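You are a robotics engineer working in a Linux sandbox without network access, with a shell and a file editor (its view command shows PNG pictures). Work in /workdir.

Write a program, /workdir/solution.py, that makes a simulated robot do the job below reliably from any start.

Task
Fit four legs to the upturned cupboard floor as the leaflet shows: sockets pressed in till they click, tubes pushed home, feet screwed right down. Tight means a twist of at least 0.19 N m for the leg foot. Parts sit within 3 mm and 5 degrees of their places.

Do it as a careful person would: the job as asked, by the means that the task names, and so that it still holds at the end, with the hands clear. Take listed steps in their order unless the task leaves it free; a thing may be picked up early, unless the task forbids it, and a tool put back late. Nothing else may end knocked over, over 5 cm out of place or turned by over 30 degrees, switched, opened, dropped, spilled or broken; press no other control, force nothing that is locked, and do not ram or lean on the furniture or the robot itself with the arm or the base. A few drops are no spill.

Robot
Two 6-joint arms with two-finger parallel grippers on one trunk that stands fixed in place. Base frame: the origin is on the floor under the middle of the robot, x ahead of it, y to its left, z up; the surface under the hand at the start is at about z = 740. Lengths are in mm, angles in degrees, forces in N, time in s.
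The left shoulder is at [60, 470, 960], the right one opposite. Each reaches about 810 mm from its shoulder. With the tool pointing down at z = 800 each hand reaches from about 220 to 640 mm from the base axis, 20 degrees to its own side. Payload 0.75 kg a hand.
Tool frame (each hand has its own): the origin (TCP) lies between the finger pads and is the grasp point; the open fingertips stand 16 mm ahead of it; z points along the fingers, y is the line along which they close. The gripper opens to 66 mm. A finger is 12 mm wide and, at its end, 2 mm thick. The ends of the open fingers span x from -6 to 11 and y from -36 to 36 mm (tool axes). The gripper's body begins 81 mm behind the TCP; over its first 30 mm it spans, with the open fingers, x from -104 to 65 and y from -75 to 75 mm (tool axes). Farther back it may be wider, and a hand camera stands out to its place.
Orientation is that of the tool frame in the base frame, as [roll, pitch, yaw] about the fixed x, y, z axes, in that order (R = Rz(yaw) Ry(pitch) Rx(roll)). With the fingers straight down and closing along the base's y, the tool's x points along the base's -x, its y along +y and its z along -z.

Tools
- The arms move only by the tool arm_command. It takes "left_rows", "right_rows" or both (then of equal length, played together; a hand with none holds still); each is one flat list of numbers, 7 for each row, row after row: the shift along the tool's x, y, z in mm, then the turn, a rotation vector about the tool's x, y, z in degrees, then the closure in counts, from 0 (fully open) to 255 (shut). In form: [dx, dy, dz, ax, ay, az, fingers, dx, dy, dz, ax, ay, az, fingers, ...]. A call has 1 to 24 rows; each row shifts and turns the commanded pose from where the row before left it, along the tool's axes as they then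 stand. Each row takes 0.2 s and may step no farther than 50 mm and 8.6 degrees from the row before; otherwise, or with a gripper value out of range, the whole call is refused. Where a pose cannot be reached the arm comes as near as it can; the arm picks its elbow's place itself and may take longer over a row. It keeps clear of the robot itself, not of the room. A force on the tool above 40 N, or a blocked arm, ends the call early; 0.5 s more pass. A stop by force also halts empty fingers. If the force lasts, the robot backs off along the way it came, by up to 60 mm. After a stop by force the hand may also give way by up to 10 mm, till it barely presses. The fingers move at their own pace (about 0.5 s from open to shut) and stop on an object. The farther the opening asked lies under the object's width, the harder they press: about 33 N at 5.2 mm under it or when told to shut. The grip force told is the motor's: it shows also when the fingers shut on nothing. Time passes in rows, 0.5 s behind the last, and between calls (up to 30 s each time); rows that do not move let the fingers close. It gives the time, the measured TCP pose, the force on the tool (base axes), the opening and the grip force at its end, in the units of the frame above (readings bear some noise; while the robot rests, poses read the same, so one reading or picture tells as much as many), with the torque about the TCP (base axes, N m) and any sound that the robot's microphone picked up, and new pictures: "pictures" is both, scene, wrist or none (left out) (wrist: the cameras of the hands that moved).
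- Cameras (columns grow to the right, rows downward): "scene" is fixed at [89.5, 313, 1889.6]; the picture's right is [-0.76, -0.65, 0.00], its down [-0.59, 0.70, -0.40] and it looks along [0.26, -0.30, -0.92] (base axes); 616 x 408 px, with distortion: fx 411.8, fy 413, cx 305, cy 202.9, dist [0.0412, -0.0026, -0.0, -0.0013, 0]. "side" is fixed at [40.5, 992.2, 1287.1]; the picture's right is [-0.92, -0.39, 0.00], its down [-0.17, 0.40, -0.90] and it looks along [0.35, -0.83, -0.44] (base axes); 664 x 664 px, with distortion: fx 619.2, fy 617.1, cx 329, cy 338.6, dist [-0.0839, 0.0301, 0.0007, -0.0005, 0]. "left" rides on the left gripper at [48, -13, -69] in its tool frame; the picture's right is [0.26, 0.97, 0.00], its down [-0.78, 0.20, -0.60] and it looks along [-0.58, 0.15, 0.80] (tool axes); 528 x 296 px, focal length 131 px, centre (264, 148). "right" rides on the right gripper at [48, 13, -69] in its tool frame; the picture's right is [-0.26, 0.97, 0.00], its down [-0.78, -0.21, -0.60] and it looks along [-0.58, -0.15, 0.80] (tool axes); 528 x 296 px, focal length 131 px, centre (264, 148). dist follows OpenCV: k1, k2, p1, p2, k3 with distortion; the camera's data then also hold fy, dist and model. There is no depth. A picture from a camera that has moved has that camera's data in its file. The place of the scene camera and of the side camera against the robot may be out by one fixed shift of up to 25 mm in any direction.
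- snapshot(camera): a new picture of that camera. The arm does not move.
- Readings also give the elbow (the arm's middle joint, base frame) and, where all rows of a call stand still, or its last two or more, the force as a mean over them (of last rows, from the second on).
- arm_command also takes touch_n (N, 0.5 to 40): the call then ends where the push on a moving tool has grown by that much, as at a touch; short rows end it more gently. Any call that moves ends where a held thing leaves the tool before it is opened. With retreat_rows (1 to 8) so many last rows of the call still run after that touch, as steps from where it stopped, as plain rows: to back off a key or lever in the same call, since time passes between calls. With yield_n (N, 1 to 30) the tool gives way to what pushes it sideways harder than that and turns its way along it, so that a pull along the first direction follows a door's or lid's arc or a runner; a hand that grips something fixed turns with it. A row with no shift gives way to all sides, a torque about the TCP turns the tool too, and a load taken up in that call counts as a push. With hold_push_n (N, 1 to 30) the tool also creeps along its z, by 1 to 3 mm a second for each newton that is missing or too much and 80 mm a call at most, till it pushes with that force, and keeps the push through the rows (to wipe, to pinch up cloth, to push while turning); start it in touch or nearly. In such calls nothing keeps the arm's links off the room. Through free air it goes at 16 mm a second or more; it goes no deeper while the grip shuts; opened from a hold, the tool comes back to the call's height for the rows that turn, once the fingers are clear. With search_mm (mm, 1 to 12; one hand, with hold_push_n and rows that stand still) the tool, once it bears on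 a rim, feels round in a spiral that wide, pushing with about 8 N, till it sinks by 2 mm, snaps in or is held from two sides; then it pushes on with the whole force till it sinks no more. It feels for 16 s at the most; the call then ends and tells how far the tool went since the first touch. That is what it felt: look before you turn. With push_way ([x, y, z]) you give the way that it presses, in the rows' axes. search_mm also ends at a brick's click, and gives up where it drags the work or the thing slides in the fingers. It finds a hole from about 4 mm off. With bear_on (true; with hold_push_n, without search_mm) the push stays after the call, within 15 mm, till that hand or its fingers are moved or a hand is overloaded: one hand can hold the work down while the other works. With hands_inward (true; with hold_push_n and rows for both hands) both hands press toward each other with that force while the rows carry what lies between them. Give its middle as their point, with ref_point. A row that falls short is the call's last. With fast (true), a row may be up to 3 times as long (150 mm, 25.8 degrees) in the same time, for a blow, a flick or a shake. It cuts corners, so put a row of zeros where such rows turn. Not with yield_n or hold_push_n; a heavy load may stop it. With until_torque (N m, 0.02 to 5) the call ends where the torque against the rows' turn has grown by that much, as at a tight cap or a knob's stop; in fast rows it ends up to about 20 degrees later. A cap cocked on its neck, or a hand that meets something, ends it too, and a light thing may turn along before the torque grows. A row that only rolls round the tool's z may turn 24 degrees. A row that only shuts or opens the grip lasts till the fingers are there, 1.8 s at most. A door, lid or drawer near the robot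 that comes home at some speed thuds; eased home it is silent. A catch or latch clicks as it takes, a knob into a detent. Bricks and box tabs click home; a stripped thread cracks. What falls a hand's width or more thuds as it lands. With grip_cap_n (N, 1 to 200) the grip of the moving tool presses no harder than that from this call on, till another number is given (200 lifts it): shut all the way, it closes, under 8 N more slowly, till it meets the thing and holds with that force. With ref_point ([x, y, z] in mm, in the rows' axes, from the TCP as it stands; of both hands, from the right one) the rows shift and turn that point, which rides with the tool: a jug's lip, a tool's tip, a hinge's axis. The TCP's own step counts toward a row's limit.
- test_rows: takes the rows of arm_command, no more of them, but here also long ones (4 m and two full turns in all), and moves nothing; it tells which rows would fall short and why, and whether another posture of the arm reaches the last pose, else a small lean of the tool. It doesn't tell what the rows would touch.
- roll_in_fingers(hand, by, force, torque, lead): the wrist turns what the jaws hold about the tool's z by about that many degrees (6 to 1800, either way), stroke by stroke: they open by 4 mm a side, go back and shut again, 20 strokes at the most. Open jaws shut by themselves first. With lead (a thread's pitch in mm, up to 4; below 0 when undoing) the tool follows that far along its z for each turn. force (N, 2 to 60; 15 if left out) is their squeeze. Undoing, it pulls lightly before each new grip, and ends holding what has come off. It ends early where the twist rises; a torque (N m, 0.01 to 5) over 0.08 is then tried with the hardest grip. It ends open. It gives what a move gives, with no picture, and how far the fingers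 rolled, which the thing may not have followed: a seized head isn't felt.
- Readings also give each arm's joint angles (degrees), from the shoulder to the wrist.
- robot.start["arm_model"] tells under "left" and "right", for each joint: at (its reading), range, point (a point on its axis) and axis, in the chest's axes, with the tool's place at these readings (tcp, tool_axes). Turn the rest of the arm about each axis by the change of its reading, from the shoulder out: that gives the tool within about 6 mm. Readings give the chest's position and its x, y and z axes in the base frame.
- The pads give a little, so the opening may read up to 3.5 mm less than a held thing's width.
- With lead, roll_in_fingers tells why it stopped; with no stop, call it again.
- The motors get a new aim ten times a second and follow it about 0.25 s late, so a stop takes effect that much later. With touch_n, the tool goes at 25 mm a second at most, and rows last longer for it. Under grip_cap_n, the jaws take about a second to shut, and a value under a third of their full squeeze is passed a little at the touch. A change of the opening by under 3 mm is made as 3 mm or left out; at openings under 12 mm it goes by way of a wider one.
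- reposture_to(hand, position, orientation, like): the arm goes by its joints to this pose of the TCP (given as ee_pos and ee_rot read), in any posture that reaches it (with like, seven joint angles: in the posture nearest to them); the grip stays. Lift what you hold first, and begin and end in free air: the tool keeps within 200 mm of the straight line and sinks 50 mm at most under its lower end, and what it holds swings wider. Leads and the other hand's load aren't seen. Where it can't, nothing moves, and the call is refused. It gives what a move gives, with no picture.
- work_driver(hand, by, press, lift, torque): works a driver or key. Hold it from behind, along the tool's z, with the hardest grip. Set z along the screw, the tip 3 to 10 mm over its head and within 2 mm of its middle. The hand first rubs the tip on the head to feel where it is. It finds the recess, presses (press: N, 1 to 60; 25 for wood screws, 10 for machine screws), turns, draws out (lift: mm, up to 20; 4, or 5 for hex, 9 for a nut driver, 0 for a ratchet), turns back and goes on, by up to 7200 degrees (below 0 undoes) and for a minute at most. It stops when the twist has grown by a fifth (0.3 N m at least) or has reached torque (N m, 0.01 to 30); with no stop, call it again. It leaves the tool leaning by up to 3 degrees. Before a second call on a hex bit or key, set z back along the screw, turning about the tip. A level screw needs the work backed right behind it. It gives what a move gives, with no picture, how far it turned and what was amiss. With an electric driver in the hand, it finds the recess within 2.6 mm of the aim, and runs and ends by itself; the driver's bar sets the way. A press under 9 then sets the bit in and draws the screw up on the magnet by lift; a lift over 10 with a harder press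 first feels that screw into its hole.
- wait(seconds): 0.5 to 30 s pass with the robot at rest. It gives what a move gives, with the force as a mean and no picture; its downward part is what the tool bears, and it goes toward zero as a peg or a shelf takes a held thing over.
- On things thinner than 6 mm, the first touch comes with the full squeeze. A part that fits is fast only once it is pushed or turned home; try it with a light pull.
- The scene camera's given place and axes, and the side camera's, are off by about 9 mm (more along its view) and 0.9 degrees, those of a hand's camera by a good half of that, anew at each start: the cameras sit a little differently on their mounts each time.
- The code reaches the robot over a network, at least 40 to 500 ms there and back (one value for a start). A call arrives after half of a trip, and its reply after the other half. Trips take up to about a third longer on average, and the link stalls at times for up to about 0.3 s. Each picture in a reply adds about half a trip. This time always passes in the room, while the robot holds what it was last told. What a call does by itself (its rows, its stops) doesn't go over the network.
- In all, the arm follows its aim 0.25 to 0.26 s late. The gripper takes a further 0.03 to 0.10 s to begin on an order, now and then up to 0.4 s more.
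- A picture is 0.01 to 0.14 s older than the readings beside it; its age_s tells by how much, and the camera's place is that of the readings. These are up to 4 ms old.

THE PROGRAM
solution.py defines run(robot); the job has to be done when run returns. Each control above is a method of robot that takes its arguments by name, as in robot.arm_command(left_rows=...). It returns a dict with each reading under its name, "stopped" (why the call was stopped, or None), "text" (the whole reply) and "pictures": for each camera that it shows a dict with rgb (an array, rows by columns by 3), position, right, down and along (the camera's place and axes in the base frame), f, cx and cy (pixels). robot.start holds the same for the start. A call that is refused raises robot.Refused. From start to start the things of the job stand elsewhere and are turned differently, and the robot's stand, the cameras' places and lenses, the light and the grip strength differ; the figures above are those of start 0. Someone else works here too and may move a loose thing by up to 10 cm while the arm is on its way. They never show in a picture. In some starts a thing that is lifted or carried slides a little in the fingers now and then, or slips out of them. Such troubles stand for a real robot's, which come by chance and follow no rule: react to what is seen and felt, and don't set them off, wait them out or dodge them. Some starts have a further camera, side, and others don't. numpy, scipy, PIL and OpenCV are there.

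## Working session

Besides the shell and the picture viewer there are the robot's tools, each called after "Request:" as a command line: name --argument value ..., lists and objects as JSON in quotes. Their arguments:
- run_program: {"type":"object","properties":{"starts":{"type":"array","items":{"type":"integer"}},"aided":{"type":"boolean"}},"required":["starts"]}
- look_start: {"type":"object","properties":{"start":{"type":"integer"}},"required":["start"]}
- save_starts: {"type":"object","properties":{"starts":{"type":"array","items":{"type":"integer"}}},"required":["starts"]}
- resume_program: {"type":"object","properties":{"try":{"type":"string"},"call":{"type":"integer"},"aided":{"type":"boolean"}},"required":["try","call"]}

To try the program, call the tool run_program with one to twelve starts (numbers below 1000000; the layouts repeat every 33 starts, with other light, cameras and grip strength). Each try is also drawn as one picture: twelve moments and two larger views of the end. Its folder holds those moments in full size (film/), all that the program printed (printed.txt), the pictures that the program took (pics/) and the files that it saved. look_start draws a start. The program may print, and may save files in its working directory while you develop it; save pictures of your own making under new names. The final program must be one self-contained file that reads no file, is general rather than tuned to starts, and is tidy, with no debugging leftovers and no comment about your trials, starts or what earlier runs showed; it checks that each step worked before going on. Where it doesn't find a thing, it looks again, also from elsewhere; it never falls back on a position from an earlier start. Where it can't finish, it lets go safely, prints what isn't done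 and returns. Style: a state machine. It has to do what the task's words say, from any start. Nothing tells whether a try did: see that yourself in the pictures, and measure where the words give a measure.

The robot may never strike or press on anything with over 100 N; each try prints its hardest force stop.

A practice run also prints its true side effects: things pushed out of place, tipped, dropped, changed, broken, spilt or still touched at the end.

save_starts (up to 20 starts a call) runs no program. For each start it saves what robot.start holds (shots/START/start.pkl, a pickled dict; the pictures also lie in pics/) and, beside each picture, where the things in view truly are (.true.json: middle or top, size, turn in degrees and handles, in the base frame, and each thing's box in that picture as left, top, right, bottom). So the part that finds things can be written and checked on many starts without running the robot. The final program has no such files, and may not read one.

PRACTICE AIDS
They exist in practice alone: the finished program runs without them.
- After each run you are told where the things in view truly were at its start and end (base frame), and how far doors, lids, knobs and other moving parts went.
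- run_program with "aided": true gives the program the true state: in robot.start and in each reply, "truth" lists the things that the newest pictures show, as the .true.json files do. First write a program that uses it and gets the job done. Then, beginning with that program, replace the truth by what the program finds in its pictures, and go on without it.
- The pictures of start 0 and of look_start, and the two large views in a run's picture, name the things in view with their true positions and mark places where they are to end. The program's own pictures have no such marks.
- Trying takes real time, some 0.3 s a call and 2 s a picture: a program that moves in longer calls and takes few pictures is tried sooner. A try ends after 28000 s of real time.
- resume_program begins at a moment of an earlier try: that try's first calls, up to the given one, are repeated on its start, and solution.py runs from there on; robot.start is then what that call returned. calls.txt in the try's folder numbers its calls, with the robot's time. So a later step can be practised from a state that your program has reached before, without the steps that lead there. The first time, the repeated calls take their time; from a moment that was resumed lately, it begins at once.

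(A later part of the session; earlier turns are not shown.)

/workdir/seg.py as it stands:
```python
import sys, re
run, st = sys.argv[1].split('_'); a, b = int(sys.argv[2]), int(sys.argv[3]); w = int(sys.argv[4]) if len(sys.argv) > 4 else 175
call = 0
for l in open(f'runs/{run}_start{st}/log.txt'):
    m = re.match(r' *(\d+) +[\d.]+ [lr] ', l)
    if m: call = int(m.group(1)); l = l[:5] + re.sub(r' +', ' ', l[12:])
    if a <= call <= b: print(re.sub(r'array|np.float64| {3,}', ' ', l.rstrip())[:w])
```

```bash
cd /workdir && python3 seg.py 042_49 212 224 160; echo; python3 seg.py 042_51 1070 1084 160; python3 thr.py 042 | grep -o "==> [0-9.]*/[0-9]*" | sort | uniq -c
```

```text
 212 l advance<advance_to P 282.6 266.4 786.4 z 5.3 19.2 q6 -37 F 0.9 -1.9 3.2 M -0.02 e [ 0.2 -0.4 0.5 0.4 -0.4 -0.5] g 60.2
 213 l advance<advance_to P 282.4 268.6 780.2 z 5.4 19.3 q6 -37 F 0.3 -0.8 3.2 M -0.01 e [ 0.4 -0.4 0.4 0.4 -0.4 -0.3] g 60.2
 214 l advance<advance_to P 282.6 271.3 774.1 z 5.4 19.4 q6 -38 F 1.3 -1.6 2.7 M 0.00 e [ 0.4 -0.4 0.2 0.2 -0.4 -0.1] g 60.2
 215 l shut<grip P 283.7 272.6 772.8 z 5.6 19.2 q6 -38 F 0.3 -1.9 2.8 M 0.03 e [ 0.2 -0.5 -0.0 -0.2 0.2 0.3] g 38.7
 216 l advance<pick P 283.6 270.9 804.7 z 5.5 19.1 q6 -35 F -1.0 1.6 -5.4 M -0.01 e [ 0.2 -1.4 -0.7 0.0 0.2 0.3] g 38.7
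=== SET_DOWN call 216 t 473
 217 l travel<go P 377.2 -60.1 824.5 z -7.1 -27.0 q6 -118 F -0.3 -0.7 1.7 M -0.01 e [ 0.3 -0.4 -0.9 -0.5 0.1 0.3] g 38.1
 218 l look<set_down P 377.5 -60.2 824.4 z -7.1 -27.1 q6 -118 F -0.2 -0.7 2.1 M 0.00 e [ 0.2 -0.4 -0.9 -0.4 0.2 0.2] g 38.1
 TRUE sock(378,-58,801.0 t24 y166) pane(407,14,758.0 t0 y-92)
 see_load 0.0s ( ([-8.3, -0.7, 24.4]),  ([6.8, 0.4]), 'sock(377.0,-64.9,799.1 t22.5)', 'share 0.88')
 219 l hook<settle P 375.9 -60.7 811.0 z -2.4 -6.4 q6 -136 F -4.5 6.4 0.7 M -0.05 e [ 0.3 1.5 -5.6 -0.2 2.6 -0.2] g 38.1
!!! TROUBLE the left arm does not get to its place
=== RECOVER call 219 t 484
 220 l relax<get_clear P 375.5 -59.4 805.8 z -2.6 -6.0 q6 -136 F 2.5 -2.7 0.5 M -0.09 e [-0.3 -0.2 -2.1 -0.1 0.9 -0.3] g 38.1
 221 l rest<get_clear P 375.4 -59.4 805.5 z -2.6 -6.0 q6 -136 F 2.7 -3.3 1.0 M -0.08 e [-0.3 -0.1 -2.3 -0.1 1.0 -0.3] g 38.1
 222 l travel<get_clear P 360.6 -36.9 824.6 z -3.9 -4.0 q6 -136 F 0.4 -0.9 -3.8 M 0.11 e [ 0.1 -2.4 -1.3 0.0 0.1 0.0] g 37.8
 223 l anchor<get_clear P 361.1 -38.0 826.8 z -3.7 -4.3 q6 -136 F 0.1 -0.6 -4.9 M 0.11 e [ 0.1 -2.4 -1.0 0.0 0.0 0.0] g 37.8
 224 l travel<go P 343.1 60.6 972.9 z 8.0 -11.3 q6 -5 F 7.2 -9.7 0.0 M 0.10 e [ 0.4 -2.1 0.3 -0.2 -0.5 0.7] g 37.8

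1070 r travel<go P 504.9 -114.6 934.0 z -0.2 -0.1 q6 -22 F -2.0 -1.6 -0.1 M -0.07 e [ 0.1 -0.5 -0.5 -0.0 -0.3 -74.0] g 65.8
1071 r travel<go P 505.6 -114.1 930.7 z -0.0 -0.1 q6 -96 F 0.2 -0.2 2.0 M -0.11 e [ 0.1 -0.7 -0.8 0.1 0.2 -0.6] g 65.8
1072 r hook<settle P 505.4 -114.4 928.0 z -0.5 -0.5 q6 -97 F -6.1 -6.1 -2.7 M 0.04 e [ 0.3 -1.4 -0.4 0.2 -0.2 0.1] g 65.8
1073 r look<see_foot P 505.3 -114.3 928.1 z -0.4 -0.4 q6 -97 F -5.7 -5.4 -3.0 M 0.12 e [ 0.3 -1.3 -0.6 0.2 -0.0 0.0] g 65.8
 TRUE tube(494,-123,823.0 t0 y-4) foot(494,-123,883.5 t0 y117) sock(494,-123,765.5 t0 y-44) pane(409,11,758.0 t0 y-90)
 see_foot 0.2s foot(505.5,-112.7,882.9 t0.1)
1074 r roll<over_foot P 504.7 -114.0 926.3 z -0.6 -0.3 q6 -157 F 7.2 5.4 0.3 M -0.05 e [ 0.3 -1.3 -1.0 0.0 0.3 0.0] g 65.8
1075 r trim<settle P 505.6 -112.7 926.7 z -0.2 -0.0 q6 -157 F 2.6 1.1 -0.6 M 0.07 e [ 0.3 -1.3 -1.0 0.1 0.2 -0.0] g 65.8
1076 r advance<advance_to P 506.6 -111.9 923.5 z 0.1 0.3 q6 -157 F 9.4 6.9 1.9 M 0.07 e [ 0.3 -1.2 -0.4 0.1 -0.0 -0.1] g 65.8
1077 r trim<advance_to P 505.3 -113.2 922.0 z -0.3 -0.1 q6 -157 F 6.5 4.7 0.8 M 0.10 e [ 0.3 -1.3 -0.5 0.2 0.3 -0.1] g 65.8
1078 r advance<advance_to P 505.9 -112.4 914.7 z 0.0 0.2 q6 -157 F 9.4 7.3 0.9 M 0.11 e [ 0.3 -1.1 -0.8 0.2 0.4 -0.1] g 65.8
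1079 r advance<advance_to P 505.5 -112.5 908.1 z -0.1 0.1 q6 -157 F 9.2 5.8 2.5 M -0.07 e [ 0.3 -1.0 -0.7 0.1 0.0 -0.1] g 65.8
1080 r advance<advance_to P 505.8 -112.1 905.4 z 0.0 0.2 q6 -157 F -0.8 -0.6 1.0 M -0.04 e [ 0.2 -1.0 -0.2 0.2 -0.3 -0.1] g 65.8
1081 r advance<advance_to P 505.7 -112.2 892.3 z -0.4 -0.2 q6 -157 F 1.0 0.5 3.3 M 0.03 e [ 0.2 -0.6 -0.0 0.2 -0.3 -0.1] g 65.8
1082 r shut<grip P 503.8 -113.5 887.8 z -0.8 -0.5 q6 -157 F -1.2 -1.2 1.7 M 0.05 e [ 0.2 -0.6 -0.9 0.2 0.0 -0.1] g 49.8
!!! TROUBLE the fingers did not close on the foot as they should
=== RECOVER call 1082 t 1801
1083 r relax<get_clear P 503.8 -113.6 888.9 z -1.0 -0.6 q6 -157 F -12.2 -8.9 -2.8 M -0.04 e [-0.0 -0.9 -0.9 0.0 -0.2 -0.3] g 49.8
1084 r rest<get_clear P 503.8 -113.6 889.0 z -1.0 -0.6 q6 -157 F -11.4 -8.7 -3.1 M -0.05 e [-0.0 -0.9 -0.8 0.0 -0.2 -0.3] g 49.8
      5 ==> 878.5/10
     13 ==> 878.5/11
     13 ==> 878.5/12
      4 ==> 878.5/13
      2 ==> 878.5/14
      2 ==> 878.5/8
      5 ==> 878.5/9
```

```bash
cd /workdir && ls && wc -l src/*.py && cat src/h_planning.py
```

```text
aj.py
an1.py
an2.py
an3.py
build.sh
cal0.pkl
cal24.pkl
calfits.pkl
d1.py
d2.py
d3.py
d4.py
d5.py
d6.py
d7.py
d8.py
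e1.py
e10.py
e11.py
e12.py
e13.py
e2.py
e3.py
e4.py
e5.py
e6.py
e7.py
e8.py
e9.py
ed.py
ex1.py
ex2.py
ex_core.py
fs.py
geo.py
kin.py
lay.py
leaf.py
lib.py
lib_old.py
lint.py
maps.pkl
mont.py
pics
pm.py
runs
rv.py
s2.py
s3.py
s4.py
s5.py
seg.py
shots
show.py
sim.out
sim.py
solution.py
src
src_bak_ctx
src_bak_ctx2
st1.py
start0
t1.py
t10.py
t11.py
t12.py
t13.py
t14.py
t15.py
t16.py
t17.py
t18.py
t19.py
t2.py
t20.py
t21.py
t22.py
t23.py
t24.py
t25.py
t26.py
t3.py
t30.py
t31.py
t32.py
t33.py
t34.py
t35.py
t36.py
t4.py
t5.py
t6.py
t7.py
t8.py
t9.py
tb.py
thr.py
tr.py
v
ws24.pkl
   129 src/a_geometry.py
    59 src/b_kinematics.py
   306 src/c_view.py
   234 src/d_parts.py
    77 src/e_calibration.py
   280 src/f_survey.py
   278 src/g_arm.py
   416 src/h_planning.py
   451 src/i_skills.py
   242 src/j_job.py
   102 src/z_debug.py
  2574 total


# ---------------------------------------------------------------------------------------------
# Planning routes, grasps and places
# ---------------------------------------------------------------------------------------------

HAND_BLOCKS = [((-40, -76, -110), (30, 76, -64)), ((30, -38, -100), (66, 38, -64)), ((-122, -35, -145), (-40, 35, -85))]
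LONGEST_SPAN = 598.0

# Where along its axis a part is gripped from above and, when it is upside down, from below.
GRIP_AT = {"socket": (19.0, -5.0), "tube": (45.0, -47.0), "foot": (15.5, -8.0)}
PITCHES = (0, 15, -15, 30, -30, 38, 45, -45, 50, 55, -55, 125, -125, 135, -135, 150, -150)
LYING = {"socket": 111, "tube": 90, "foot": 78}
SPINS = np.arange(0, 360, 15)

# How far above its fitted place a part is when it first meets its seat, and how far it then slips in.
ENTRY = {"socket": 13.0, "tube": 23.0, "foot": 26.0}
FREE_WAY = {"socket": 5.0, "tube": 23.0, "foot": 14.0}

# A push that passes the panel's centre of weight turns it by its length times the miss over this area.
CENTRE_OF_WEIGHT, TURNING_AREA = np.array([0.0, -18.0, 0.0]), 45000.0
PUSH_OPENING, PUSH_DEPTH = 3.0, 10.0
PUSH_LEANS, PUSH_ROLLS = range(0, 43, 6), (0, 25, -25, 60, -60, 100, -100, 150, -150)


@functools.lru_cache(maxsize=None)
def hand_shape(opening):
    """Points on the hand in the tool's frame, each with the distance that it has to keep."""
    points = []
    for side in (-1, 1):
        tip, root = finger_corners(opening, side).reshape(2, 4, 3)
        for share in (0, 0.08, 0.18, 0.3, 0.45, 0.6, 0.8, 1):
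            ring = tip + (root - tip) * share
            points += [(*point, 6 * share) for point in [*ring, *(ring[:2] + ring[2:]) / 2]]
    for low, high in HAND_BLOCKS:
        axes = [np.linspace(a, b, int((b - a) / 24) + 2) for a, b in zip(low, high)]
        points += [(*point, 8) for point in itertools.product(*axes)]
    points += [(0, 0, -z, 58) for z in (140, 170, 200, 230)]
    return np.array(points)


def grip_width(kind, height):
    return 2 * max(radius for radius, low, high in SHAPES[kind] if low <= height <= high)


def reach(arm, tool):
    """The joint angles for a tool pose, or None if the arm does not reach it with ease."""
    if np.linalg.norm(tool[:3, 3] - tool[:3, 2] * WRIST_TO_TCP - arm.calibration.shoulder) > LONGEST_SPAN:
        return None
    q = arm.calibration.joints(tool)
    easy = -60 < q[1] < 68.5 and q[2] < 160 and abs(q[3]) < 100 and 14 < q[4] < 120 and abs(q[5]) < 168
    return q if easy else None


def strain(q):
    """A cost for postures with a stretched elbow, a straight wrist or a far rolled hand."""
    return max(0, 50 - q[2]) / 6 + max(0, 35 - q[4]) / 6 + abs(q[3]) / 30 + abs(q[5]) / 60


def within_reach(arm, tool):
    """The joint angles for the tool pose, drawn towards the shoulder as far as needed."""
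    inward = unit((arm.shoulder - tool[:3, 3]) * (1, 1, 0))
    for distance in range(0, 300, 10):
        q = reach(arm, shifted(tool, inward * distance))
        if q is not None:
            return q
    return arm.calibration.joints(tool)


def upright_if_nearly(part):
    return standing(part.kind, *part.centre) if part.tilt < 8 else part


def backed_off(tool, distance):
    return shifted(tool, -distance * tool[:3, 2])


def bearing(arm, point):
    return np.degrees(np.arctan2(*(point - arm.calibration.shoulder)[1::-1]))


def distance_from(arm, point):
    return np.linalg.norm((point - arm.calibration.shoulder)[..., :2], axis=-1)


def at_mouth(world, hole, kind):
    """A part as it first meets its seat."""
    return standing(kind, *world.hole(hole, FITTED_Z[kind] + ENTRY[kind]))


def camera_side(arm, tool):
    return unit(tool[:3, :2] @ arm.calibration.given_mount[:2, 3] * (1, 1, 0))


def step_aside(arm, tool, kind):
    """How far a part is held from its seat while the camera looks; only a socket would hide it."""
    return -40.0 * (kind == "socket") * camera_side(arm, tool)


def tools_for(held, target):
    """The tool poses, all round its axis, in which the held part is the target."""
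    tools = [target.frame @ pose(rot_z(spin)) @ inverse(held.frame) for spin in SPINS]
    return [tool for tool in tools if angle_between(tool[:3, 2], -UP) < 64]


@dataclass
class Grasp:
    """A tool pose at a part, with the width to be gripped and the opening for the approach."""
    arm: Arm
    part: Part
    tool: np.ndarray
    pitch: float
    width: float
    opening: float
    cost: float

    @property
    def held(self):
        return self.part.moved(inverse(self.tool))


@dataclass
class Push:
    """A tool pose at the panel's edge, the way to push it, and the slope of the fingers' side there."""
    arm: Arm
    tool: np.ndarray
    way: np.ndarray
    slope: float
    cost: float

    @property
    def start(self):
        return shifted(self.tool, -9 * unit(self.way))

    @property
    def end(self):
        return shifted(self.tool, self.way + 3 * unit(self.way))


def against_edge(rotation, edge, ahead):
    """The pose in which the fingers reach below a point of an edge and touch it, and their side's slope."""
    fingers = [finger_corners(PUSH_OPENING, side).reshape(2, 4, 3) for side in (-1, 1)]
    tips, roots = np.concatenate(fingers, 1) @ rotation.T
    sides = unit(roots - tips)
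    touching = tips + sides * ((tips[:, 2].min() + PUSH_DEPTH - tips[:, 2]) / sides[:, 2])[:, None]
    first = np.argmax(touching @ ahead)
    return pose(rotation, edge - touching[first]), np.degrees(np.arctan2(sides[first] @ ahead, sides[first, 2]))


class Planner:
    """Finds postures and routes that keep the hand and its load clear of everything known."""

    def __init__(self, world):
        self.world = world

    def room(self, tools, opening, held=None, but=None):
        """For each tool pose, how far the hand and its load are from touching something."""
        shape = hand_shape(int(round(opening)))
        if held:
            body = np.vstack([np.linspace(*np.split(solid[::2], 2), 5).reshape(-1, 3) for solid in held.solids()])
            shape = np.vstack([shape, np.c_[body, np.full(len(body), 2.0)]])
        tools = np.array(tools)
        points = shape[:, :3] @ tools[:, :3, :3].transpose(0, 2, 1) + tools[:, None, :3, 3]
        gaps = np.minimum(points[..., 2] - TABLE_Z, 90.0)
        for thing in self.world.blocks() + self.world.parts(but):
            corners = np.vstack(thing.solids())
            near = np.all((points > corners.min(0) - 90) & (points < corners.max(0) + 90), axis=-1)
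            gaps[near] = np.minimum(gaps[near], thing.distance(points[near]))
        return np.min(gaps - shape[:, 3], axis=1)

    def route(self, arm, goal):
        """Postures that lead to the goal: straight, or by way of places as little higher as needed."""
        ends = [arm.tool, arm.calibration.tool(goal)]
        end_rooms = self.room(ends, arm.opening, arm.held)

        def margins(postures):
            """The least room on the way beyond what is wanted, which grows away from the ends, and the least room."""
            tools = []
            for a, b in zip([arm.q, *postures], postures):
                tools += map(arm.calibration.tool, np.linspace(a, b, 2 + int(np.abs(b - a) @ (8, 8, 6, 3, 3, 2) / 22)))
            rooms = self.room(tools, arm.opening, arm.held)
            aways = np.linalg.norm(np.array(tools)[:, None, :2, 3] - np.array(ends)[:, :2, 3], axis=-1)
            return np.min(rooms - np.minimum(20.0, np.min(end_rooms - 2.0 + 0.4 * aways, axis=1))), rooms.min()

        best = (*margins([goal]), [goal])
        for lift, inward in itertools.product((0, 30, 60, 100, 140, 180, 230), (0, 90)):
            if best[0] >= 0:
                break
            height = max(end[2, 3] for end in ends) + lift
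            ways = [within_reach(arm, shifted(end, UP * (height - end[2, 3]))) for end in ends]
            if inward:
                middle = arm.calibration.tool(np.mean(ways, 0))
                ways.insert(1, within_reach(arm, shifted(middle, -inward * heading(bearing(arm, middle[:3, 3])))))
            if all(reach(arm, arm.calibration.tool(q)) is not None for q in ways):
                best = max(best, (*margins([*ways, goal]), [*ways, goal]), key=lambda option: option[0])
        if best[1] < min(end_rooms[0], 0.0) - 5.0:
            raise Trouble(f"no free way for the {arm.side} hand")
        return best[2]

    def easiest(self, arm, options, opening, held=None, but=None, extras=None):
        """Of some options, each a list of tool poses, the index and cost of the best; None if none will do."""
        postures = [[reach(arm, tool) for tool in tools] for tools in options]
        possible = [k for k, qs in enumerate(postures) if all(q is not None for q in qs)]
        if not possible:
            return None
        rooms = self.room([tool for k in possible for tool in options[k]], opening, held, but)
        rooms = rooms.reshape(len(possible), -1).min(1)
        costs = [(max(map(strain, postures[k])) + max(0, 10 - room) / 2 + self.ill_luck(options[k][0])
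                  + (extras[k] if extras else 0), k) for k, room in zip(possible, rooms) if room > 0.5]
        return min(costs)[::-1] if costs else None

    def ill_luck(self, tool):
        """A cost for tool poses like those at which something went wrong."""
        return 3.0 * sum(np.linalg.norm((tool - mishap)[:3, 3]) < 70 and angle_between(tool[:3, 0], mishap[:3, 0]) < 25
                         for mishap in self.world.mishaps)

    def grasp(self, arm, part, pitch):
        """The best grasp in which the tool is pitched so much against the part's axis, or None."""
        height = GRIP_AT[part.kind][abs(pitch) > 90]
        width = grip_width(part.kind, height)
        tools = [part.frame @ pose(tool_down(spin, pitch), UP * height) for spin in SPINS]
        tools = [tool for tool in tools if angle_between(tool[:3, 2], -UP) < 64]
        options = [[tool, backed_off(tool, 25), backed_off(tool, 55), shifted(tool, UP * 35)] for tool in tools]
        for opening in sorted({min(FULL_OPENING, width + extra) for extra in (20, 12)}, reverse=True):
            best = self.easiest(arm, options, opening, but=part)
            if best:
                tool = tools[best[0]]
                cost = best[1] + min(abs(pitch), 180 - abs(pitch)) / 12 + angle_between(tool[:3, 2], -UP) / 20
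                return Grasp(arm, part, tool, pitch, width, opening, cost)
        return None

    def placing(self, arm, held, target, opening, but=None):
        """The best tool pose in which the held part is the target, or None."""
        tools = tools_for(held, target)
        options = [[tool, shifted(tool, UP * 28), backed_off(tool, 28)] for tool in tools]
        best = self.easiest(arm, options, opening, but=but)
        return tools[best[0]] if best else None

    def fitting(self, arm, held, hole, opening):
        """The best tool pose at a seat, with the camera towards the corner and room to step aside, or None."""
        tools = tools_for(held, at_mouth(self.world, hole, held.kind))
        rooms = self.room([shifted(tool, UP * 16 + step_aside(arm, tool, held.kind)) for tool in tools], opening, held)
        tools = [tool for tool, room in zip(tools, rooms) if room > 9]
        corner = self.world.corner_way(hole)
        extras = [max(0, angle_between(camera_side(arm, tool), corner) - 15) / 12 for tool in tools]
        best = self.easiest(arm, [[tool, shifted(tool, UP * 24)] for tool in tools], opening, extras=extras)
        return tools[best[0]] if best else None

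    def pushing(self, arm, goal):
        """The best push with the shut fingers on an edge that moves the panel towards the goal, or None."""
        panel = self.world.panel
        wanted = transform(inverse(panel), goal[:3, 3])
        axis = int(abs(wanted[1]) > abs(wanted[0]))
        ahead = np.eye(3)[axis] * np.sign(wanted[axis])
        across, distance = np.cross(UP, ahead), abs(wanted[axis])
        slant = np.clip(wanted @ across / distance, -0.25, 0.25)
        block = footprint(panel)
        depth = abs((block.low if wanted[axis] > 0 else block.high)[axis] - CENTRE_OF_WEIGHT[axis])
        steer = np.clip(np.radians(yaw_of(panel) - yaw_of(goal)) * TURNING_AREA / distance, -60, 60)
        way, outward = panel[:3, :3] @ (ahead + across * slant), -panel[:3, :3] @ ahead
        for miss in range(0, 141, 20):
            pushes = []
            for aside, lean, roll in itertools.product({miss, -miss}, PUSH_LEANS, PUSH_ROLLS):
                edge = transform(panel, CENTRE_OF_WEIGHT - ahead * depth + across * (steer + aside - slant * depth))
                edge[2] = LIP_Z if ahead[1] > 0 else BOARD_Z
                for azimuth in (bearing(arm, edge), np.degrees(np.arctan2(outward[1], outward[0]))):
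                    tool, slope = against_edge(tool_down(azimuth, lean) @ rot_z(roll), edge, -outward)
                    length = min(distance, np.radians(4) * TURNING_AREA / max(miss, 1))
                    push = Push(arm, tool, way * length, slope, miss / 8 + lean / 15)
                    if reach(arm, push.end) is not None:
                        pushes.append(push)
            best = self.easiest(arm, [[push.start, shifted(push.start, UP * 35)] for push in pushes], PUSH_OPENING,
                                extras=[push.cost for push in pushes])
            if best:
                return replace(pushes[best[0]], cost=best[1])
        return None

    def free_spots(self, part, on_panel, keep_clear):
        """Level places with room for a part to stand, and how much room each has; a foot may stand on a rack."""
        world = self.world
        spots = level_grid(pose(), (200, 700), (-700, 700), 20.0).reshape(-1, 3)
        on_board = board_of(world.panel).lies_under(spots, -25) & on_panel
        spots[:, 2] = np.where(on_board, BOARD_Z, TABLE_Z)
        room = np.where(on_board, np.inf, board_of(world.panel).distance(spots + UP * 10))
        for rack in world.racks:
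            room = np.minimum(room, rack.distance(spots + UP * 10))
        for rack in world.racks if part.kind == "foot" else ():
            spots = np.vstack([spots, transform(rack.frame, [(x, 0, 0) for x in range(-120, 121, 20)])])
        room = np.minimum(np.r_[room, np.full(len(spots) - len(room), 40.0)], world.inside_table(spots) - 15.0)
        for thing in [lip_of(world.panel), ROBOT_DECK, *world.leaflets, *world.parts(but=part), *keep_clear]:
            room = np.minimum(room, thing.distance(spots + UP * 10))
        for index in range(len(HOLES)):
            room = np.minimum(room, np.linalg.norm(spots - world.hole(index), axis=1))
        return spots[room > 38], room[room > 38]

    def grasps(self, part, arms, pitches=PITCHES):
        return [grasp for arm in arms for pitch in pitches if (grasp := self.grasp(arm, part, pitch))]

    def places_for(self, grasp, spots, rooms, taker, lean, tilt):
        """Some spots, each with its cost, that both the grasping arm and a taker with a lean can reach."""
        own_lean = abs(abs(grasp.pitch) - tilt)
        spans = [distance_from(arm, spots) - WRIST_TO_TCP * np.sin(np.radians(angle))
                 for arm, angle in ((grasp.arm, own_lean), (taker, lean))]
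        far, near = np.max(spans, 0), np.min(spans, 0)
        costs = (grasp.cost + np.linalg.norm(spots - grasp.part.centre, axis=1) / 150 + np.maximum(0, 90 - rooms) / 12
                 + np.maximum(0, far - 520) / 15 + np.maximum(0, 330 - near) / 20)
        chosen = []
        for k in np.argsort(costs):
            if far[k] < 574 and own_lean < 60 and all(np.linalg.norm(spots[k] - spot) > 25 for _, spot in chosen):
                chosen.append((costs[k], spots[k]))
            if len(chosen) == 8:
                break
        return chosen

    def staging(self, grasps, takers, lean=0, tilt=0, on_panel=True, keep_clear=()):
        """One of the grasps, and a place to set its part down where a taker gets it with so much lean."""
        if not grasps:
            return None
        part = grasps[0].part
        spots, rooms = self.free_spots(part, on_panel, keep_clear)
        options = [(cost, grasp, taker, spot) for grasp in grasps for taker in takers
                   for cost, spot in self.places_for(grasp, spots, rooms, taker, lean, tilt)]
        pitches = {0: (lean,), 180: (125, -125)}.get(tilt, (45, -45, 55, -55))
        for _, grasp, taker, spot in sorted(options, key=lambda option: option[0]):
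            for turn in (180, 135, -135, 90, -90, 0) if tilt else (0,):
                target = resting(part.kind, tilt, bearing(grasp.arm, spot) + turn, spot)
                if (self.placing(grasp.arm, grasp.held, target, grasp.opening, but=part) is not None
                        and self.without(part).grasps(target, [taker], pitches)):
                    return grasp, target
        return None

    def bringing(self, parts, workers, arms):
        """A grasp and a place that bring one of the parts nearer to being fitted by a worker."""
        options = [self.grasps(part, arms) for part in parts]
        for grasps in options:
            if plan := self.staging(grasps, workers):
                return plan
        for grasps in options:
            reachers = {grasp.arm for grasp in grasps}
            leans = () if reachers & set(workers) else (30, 45)
            for lean in leans:
                if plan := self.staging(grasps, workers, lean):
                    return plan
            if all(grasp.pitch for grasp in grasps) and (plan := self.staging(grasps, arms)):
                return plan
        for part, grasps in zip(parts, options):
            if part.tilt > 60 and (plan := self.staging(grasps, arms, tilt=LYING[part.kind])):
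                return plan
        for part in parts:
            if plan := self.making_room(part.centre, arms, but=part):
                return plan
        return None

    def making_room(self, place, arms, but=None):
        """A grasp and a spot that take away the loose part that is nearest to a place, or None."""
        around = Box(pose(None, place), (-100, -100, -100), (100, 100, 100))
        for part in sorted(self.without(but).world.loose, key=lambda p: np.linalg.norm(p.centre - place)):
            if around.lies_under(part.centre, 25) and (plan := self.clearing(part, arms, keep_clear=[around])):
                return plan
        return None

    def clearing(self, part, arms, **where):
        """A grasp and a place that take a part out of the way."""
        grasps = self.grasps(upright_if_nearly(part), arms)
        return self.staging(grasps, arms, **where) or self.staging(grasps, arms, tilt=LYING[part.kind], **where)

    def without(self, part):
        others = self.world.parts(but=part)
        return Planner(replace(self.world, loose=[other for other in self.world.loose if other in others]))


# How far from a shoulder each kind of part is fitted, and how far its hole may overhang the table.
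WORK_RADIUS = {"socket": 580.0, "tube": 572.0, "foot": 566.0}
OVERHANG = {"socket": 8.0, "tube": 18.0, "foot": 8.0}


def workable(world, panel, hole, kind, arm, margin=0.0):
    """Whether an arm can fit a part of this kind at a hole, with the panel in this pose."""
    place = transform(panel, (*HOLES[hole], 0.0))
    return (220 < distance_from(arm, place) < WORK_RADIUS[kind] - margin
            and world.inside_table(place) + TABLE_TRIM > margin - OVERHANG[kind])


def footprint(panel):
    """The block that the panel with its lip takes up on the table."""
    return Box(panel, lip_of(panel).low, board_of(panel).high)


def merit(world, panel, tasks, arms, margin):
    """Counts the tasks that can be done on a panel in this pose: the next kind foremost, handovers least."""
    total = 0
    for kind in KINDS:
        holes = [hole for k, hole in tasks if k == kind]
        if holes:
            able = np.array([[workable(world, panel, hole, kind, arm, margin) for arm in arms] for hole in holes])
            parts = [part for part in world.loose if part.kind == kind]
            near = [sum(distance_from(arm, part.centre) < 730 for part in parts) for arm in arms]
            doable = able.any(1).sum()
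            total += (110 if kind == tasks[0][0] else 10) * doable + min(doable, np.minimum(able.sum(0), near).sum())
    return total


def best_panel_pose(world, home, tasks, arms):
    """The place between the racks at which the panel serves the tasks (kind, hole) best."""
    deck = [(ROBOT_DECK.high[0] + 28, y, TABLE_Z) for y in range(-300, 301, 50)]
    rim = np.vstack([deck] + [np.linspace(*rack.solids()[0][[k, k + 4]], 12) for rack in world.racks for k in (0, 2)])
    options = [(-np.inf, world.panel)]
    for x, y in itertools.product(np.arange(-175, 60, 5), np.arange(-35, 36, 5)):
        place = transform(home, (x, y, 0))
        way = np.abs(place - world.panel[:3, 3])
        turn = np.clip(yaw_of(home) - yaw_of(world.panel), -way.max() / 20, way.max() / 20)
        panel = pose(rot_z(turn) @ world.panel[:3, :3], place)
        if way.max() > 7 and world.inside_table(place) > 12 and footprint(panel).distance(rim).min() > 10:
            score = merit(world, panel, tasks, arms, 5.0) + 0.015 * merit(world, panel, tasks, arms, 13.0)
            options.append((score - 0.02 * way[0] - 0.04 * (way[1] + abs(y)), panel))
    return max(options, key=lambda option: option[0])[1]
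```

```bash
cd /workdir && cat src/j_job.py
```

```text
# ---------------------------------------------------------------------------------------------
# The state machine
# ---------------------------------------------------------------------------------------------

MOST_STEPS = 260
MOST_TROUBLES = 24


class State(enum.Enum):
    PREPARE = enum.auto()
    SURVEY = enum.auto()
    CHOOSE = enum.auto()
    SLIDE = enum.auto()
    PICK = enum.auto()
    SET_DOWN = enum.auto()
    FIT = enum.auto()
    SCREW = enum.auto()
    TIGHTEN = enum.auto()
    RECOVER = enum.auto()
    FINISH = enum.auto()
    DONE = enum.auto()


class Job:
    """Each state is a method that does one step and gives the next state."""

    def __init__(self, robot):
        self.robot = robot
        self.arms = [Arm(robot, "left"), Arm(robot, "right")]
        self.world = self.skills = self.planner = self.home = None
        self.grasp = self.hole = self.target = self.panel_goal = None
        self.troubles, self.levelled = [], []
        self.steps = self.surveys = self.slides = 0
        # A picture that shows nothing of use can make a fit fail with one of the last two.
        self.setbacks = (Trouble, robot.Refused, ValueError, cv2.error)

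    def run(self, state=State.PREPARE):
        while state is not State.DONE:
            state = self.step(state)

    def step(self, state):
        """Runs one state; whatever goes wrong in it leads to RECOVER."""
        handlers = {State.PREPARE: self.prepare, State.SURVEY: self.survey, State.CHOOSE: self.choose,
                    State.SLIDE: self.slide, State.PICK: self.pick, State.SET_DOWN: self.set_down,
                    State.FIT: self.fit, State.SCREW: self.screw, State.TIGHTEN: self.tighten,
                    State.RECOVER: self.recover, State.FINISH: self.finish}
        self.steps += 1
        if self.steps > MOST_STEPS or len(self.troubles) > MOST_TROUBLES:
            state = State.FINISH
        try:
            return handlers[state]()
        except self.setbacks as trouble:
            self.troubles.append(trouble)
            if self.world:
                self.world.mishaps.append(self.arm.tool)
            return State.RECOVER

    def take_over(self, arm):
        """Readies an arm for a step; the other one is parked."""
        if arm is not self.arm:
            park(self.arm, self.planner)
            self.arm = arm
        arm.anchor()

    def prepare(self):
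        """Finds the panel, calibrates both arms on it and maps the table."""
        for arm in self.arms:
            arm.anchor()
            park(arm)
        picture = self.robot.snapshot(camera="scene")["pictures"]["scene"]
        scene = View(picture, camera_pose(picture))
        fit = find_panel(scene)
        if fit.share < 0.5:
            raise Trouble("the panel is not in sight")
        panel, spread = levelled(fit.frame), (25, 25, 2)
        for arm in self.arms:
            shots = calibration_shots(arm, panel)
            park(arm)
            arm.calibration, panel, agreeing = calibrate(arm.calibration, shots, panel, spread)
            if agreeing < 6:
                raise Trouble(f"the {arm.side} arm's pictures of the panel do not agree")
            spread = (2, 2, 0.3)
        scene.camera = panel @ inverse(fit.frame) @ scene.camera
        self.home, self.world = panel, map_table(scene, panel)
        self.world.loose = find_parts([scene], self.world, panel[:3, 3], 750.0)
        self.skills = Skills(self.world)
        self.planner = self.skills.planner
        return State.SURVEY

    def survey(self):
        """Looks over the whole table with both hands."""
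        views = []
        for arm in sorted(self.arms, key=lambda a: a is not self.arm):
            self.take_over(arm)
            if arm not in self.levelled:
                self.skills.feel_height(arm)
                self.levelled.append(arm)
            views += self.skills.sweep(arm, self.surveys)
        self.surveys += 1
        self.world.loose = find_parts(views, self.world, self.world.panel[:3, 3], 750.0)
        return State.CHOOSE

    def places(self, panel):
        """The holes that are next in turn, each with an arm that reaches it on a panel in this pose."""
        tasks = self.world.tasks()
        return [(hole, arm) for kind, hole in tasks for arm in self.arms
                if kind == tasks[0][0] and workable(self.world, panel, hole, kind, arm)]

    def choose(self):
        """Decides on the next step."""
        world, tasks = self.world, self.world.tasks()
        if not tasks:
            self.panel_goal = self.home
            return State.SLIDE if np.linalg.norm((world.panel - self.home)[:3, 3]) > 28 else State.FINISH
        kind, places = tasks[0][0], self.places(world.panel)
        for hole, arm in sorted(places, key=lambda place: distance_from(place[1], world.hole(place[0]))):
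            if kind in world.legs[hole]:
                self.take_over(arm)
                self.hole = hole
                return State.TIGHTEN if hole in world.seated else State.SCREW
        holes = {hole for k, hole in tasks if k == kind}
        if holes != {hole for hole, _ in places}:
            self.panel_goal = best_panel_pose(world, self.home, tasks, self.arms)
            then = {hole for hole, _ in self.places(self.panel_goal)}
            if (then == holes and self.slides < 5) or (then and not places):
                return State.SLIDE
        if not places:
            raise Trouble("the panel cannot be brought within reach")
        return self.choose_part(kind, places)

    def choose_part(self, kind, places):
        """Plans a grasp that takes a part to one of the places, or else a move that prepares one."""
        world = self.world
        parts = [upright_if_nearly(part) for part in world.loose if part.kind == kind]
        if not parts:
            raise Trouble(f"no loose {kind} is in sight")
        workers = [arm for arm in self.arms if any(arm is worker for _, worker in places)]
        direct = [(grasp.cost + np.linalg.norm(part.centre - world.hole(hole)) / 200, grasp, hole)
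                  for part in parts for grasp in self.planner.grasps(part, workers, [0])
                  for hole, arm in places if arm is grasp.arm]
        for _, grasp, hole in sorted(direct, key=lambda option: option[0]):
            if self.planner.without(grasp.part).fitting(grasp.arm, grasp.held, hole, grasp.width + 12) is not None:
                self.grasp, self.hole, self.target = grasp, hole, None
                return State.PICK
        clearings = (self.planner.making_room(world.hole(hole), self.arms, but=grasp.part) for _, grasp, hole in direct)
        parts.sort(key=lambda part: min(distance_from(arm, part.centre) for arm in self.arms))
        plan = next(filter(None, clearings), None) or self.planner.bringing(parts, workers, self.arms)
        return self.move_part(plan, f"no {kind} can be reached")

    def move_part(self, plan, complaint):
        if plan is None:
            raise Trouble(complaint)
        self.grasp, self.target = plan
        return State.PICK

    def slide(self):
        """Clears the panel's way, part by part, and then slides the panel."""
        world, goal = self.world, self.panel_goal
        swept = [footprint(pose(goal[:3, :3], place)) for place in np.linspace(world.panel[:3, 3], goal[:3, 3], 6)]
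        for part in world.loose:
            low = part.points() * (1, 1, 0) + UP * (TABLE_Z + 5)
            if min(box.distance(low).min() for box in swept[1:]) < 9:
                plan = self.planner.clearing(part, self.arms, on_panel=False, keep_clear=swept)
                return self.move_part(plan, f"a {part.kind} is in the panel's way")
        self.skills.locate_panel(self.arm)
        pushes = [push for arm in self.arms if (push := self.planner.pushing(arm, goal))]
        if not pushes:
            raise Trouble("no posture for sliding the panel")
        push = min(pushes, key=lambda option: option.cost + (option.arm is not self.arm))
        self.take_over(push.arm)
        self.slides += 1
        self.skills.slide_panel(push)
        return State.CHOOSE

    def pick(self):
        self.take_over(self.grasp.arm)
        if not self.skills.pick(self.grasp):
            self.world.mishaps.append(self.grasp.tool)
            return State.SURVEY if self.world.missing() else State.CHOOSE
        return State.FIT if self.target is None else State.SET_DOWN

    def set_down(self):
        self.skills.set_down(self.arm, self.target, self.grasp.opening)
        return State.CHOOSE

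    def fit(self):
        self.skills.fit(self.arm, self.hole)
        self.slides = 0
        return State.CHOOSE

    def screw(self):
        self.skills.screw(self.arm, self.hole)
        return State.CHOOSE

    def tighten(self):
        self.skills.tighten(self.arm, self.hole)
        if self.hole not in self.world.tight and self.world.strokes[self.hole] >= MOST_STROKES:
            print(f"Not sure: the foot of leg {self.hole + 1} may not be tight")
            self.world.tight.add(self.hole)
        return State.CHOOSE

    def recover(self):
        """Backs the hand off, finds the panel and the parts again, and puts down what the hand holds."""
        if self.world is None:
            return State.PREPARE
        arm, world, place = self.arm, self.world, self.arm.tool[:3, 3]
        self.skills.get_clear(arm)
        self.skills.locate_panel(arm)
        if arm.held:
            held = replace(self.grasp, part=arm.load, tool=arm.tool, pitch=angle_between(arm.held.axis, -UP))
            for tilt in (0, LYING[arm.held.kind], 180):
                if plan := self.planner.staging([held], [arm], tilt=tilt):
                    self.target = plan[1]
                    return State.SET_DOWN
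            raise Trouble(f"there is no place for the {arm.held.kind}")
        if world.missing() and self.grasp and self.target is None and self.grasp.part.kind not in world.legs[self.hole]:
            self.skills.see_fallen(arm, self.hole, self.grasp.part.kind)
        if not any(map(world.on_seat, world.loose)):
            self.skills.look_around(arm, place)
        return State.SURVEY if world.missing() else State.CHOOSE

    def finish(self):
        """Lets go, parks the arms and tells what is not done."""
        for arm in self.arms if self.world else ():
            with contextlib.suppress(*self.setbacks):
                if arm.held:
                    self.skills.lower_until_it_rests(arm)
                    self.skills.let_go(arm, FULL_OPENING)
            with contextlib.suppress(*self.setbacks):
                park(arm, self.planner)
        tasks = self.world.tasks() if self.world else [(kind, hole) for kind in KINDS for hole in range(len(HOLES))]
        if tasks:
            print("Not done:", ", ".join(f"{kind} of leg {hole + 1}" for kind, hole in tasks))
            print("Last trouble:", self.troubles[-1] if self.troubles else "too many steps")
        return State.DONE


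def run(robot):
    Job(robot).run()
```

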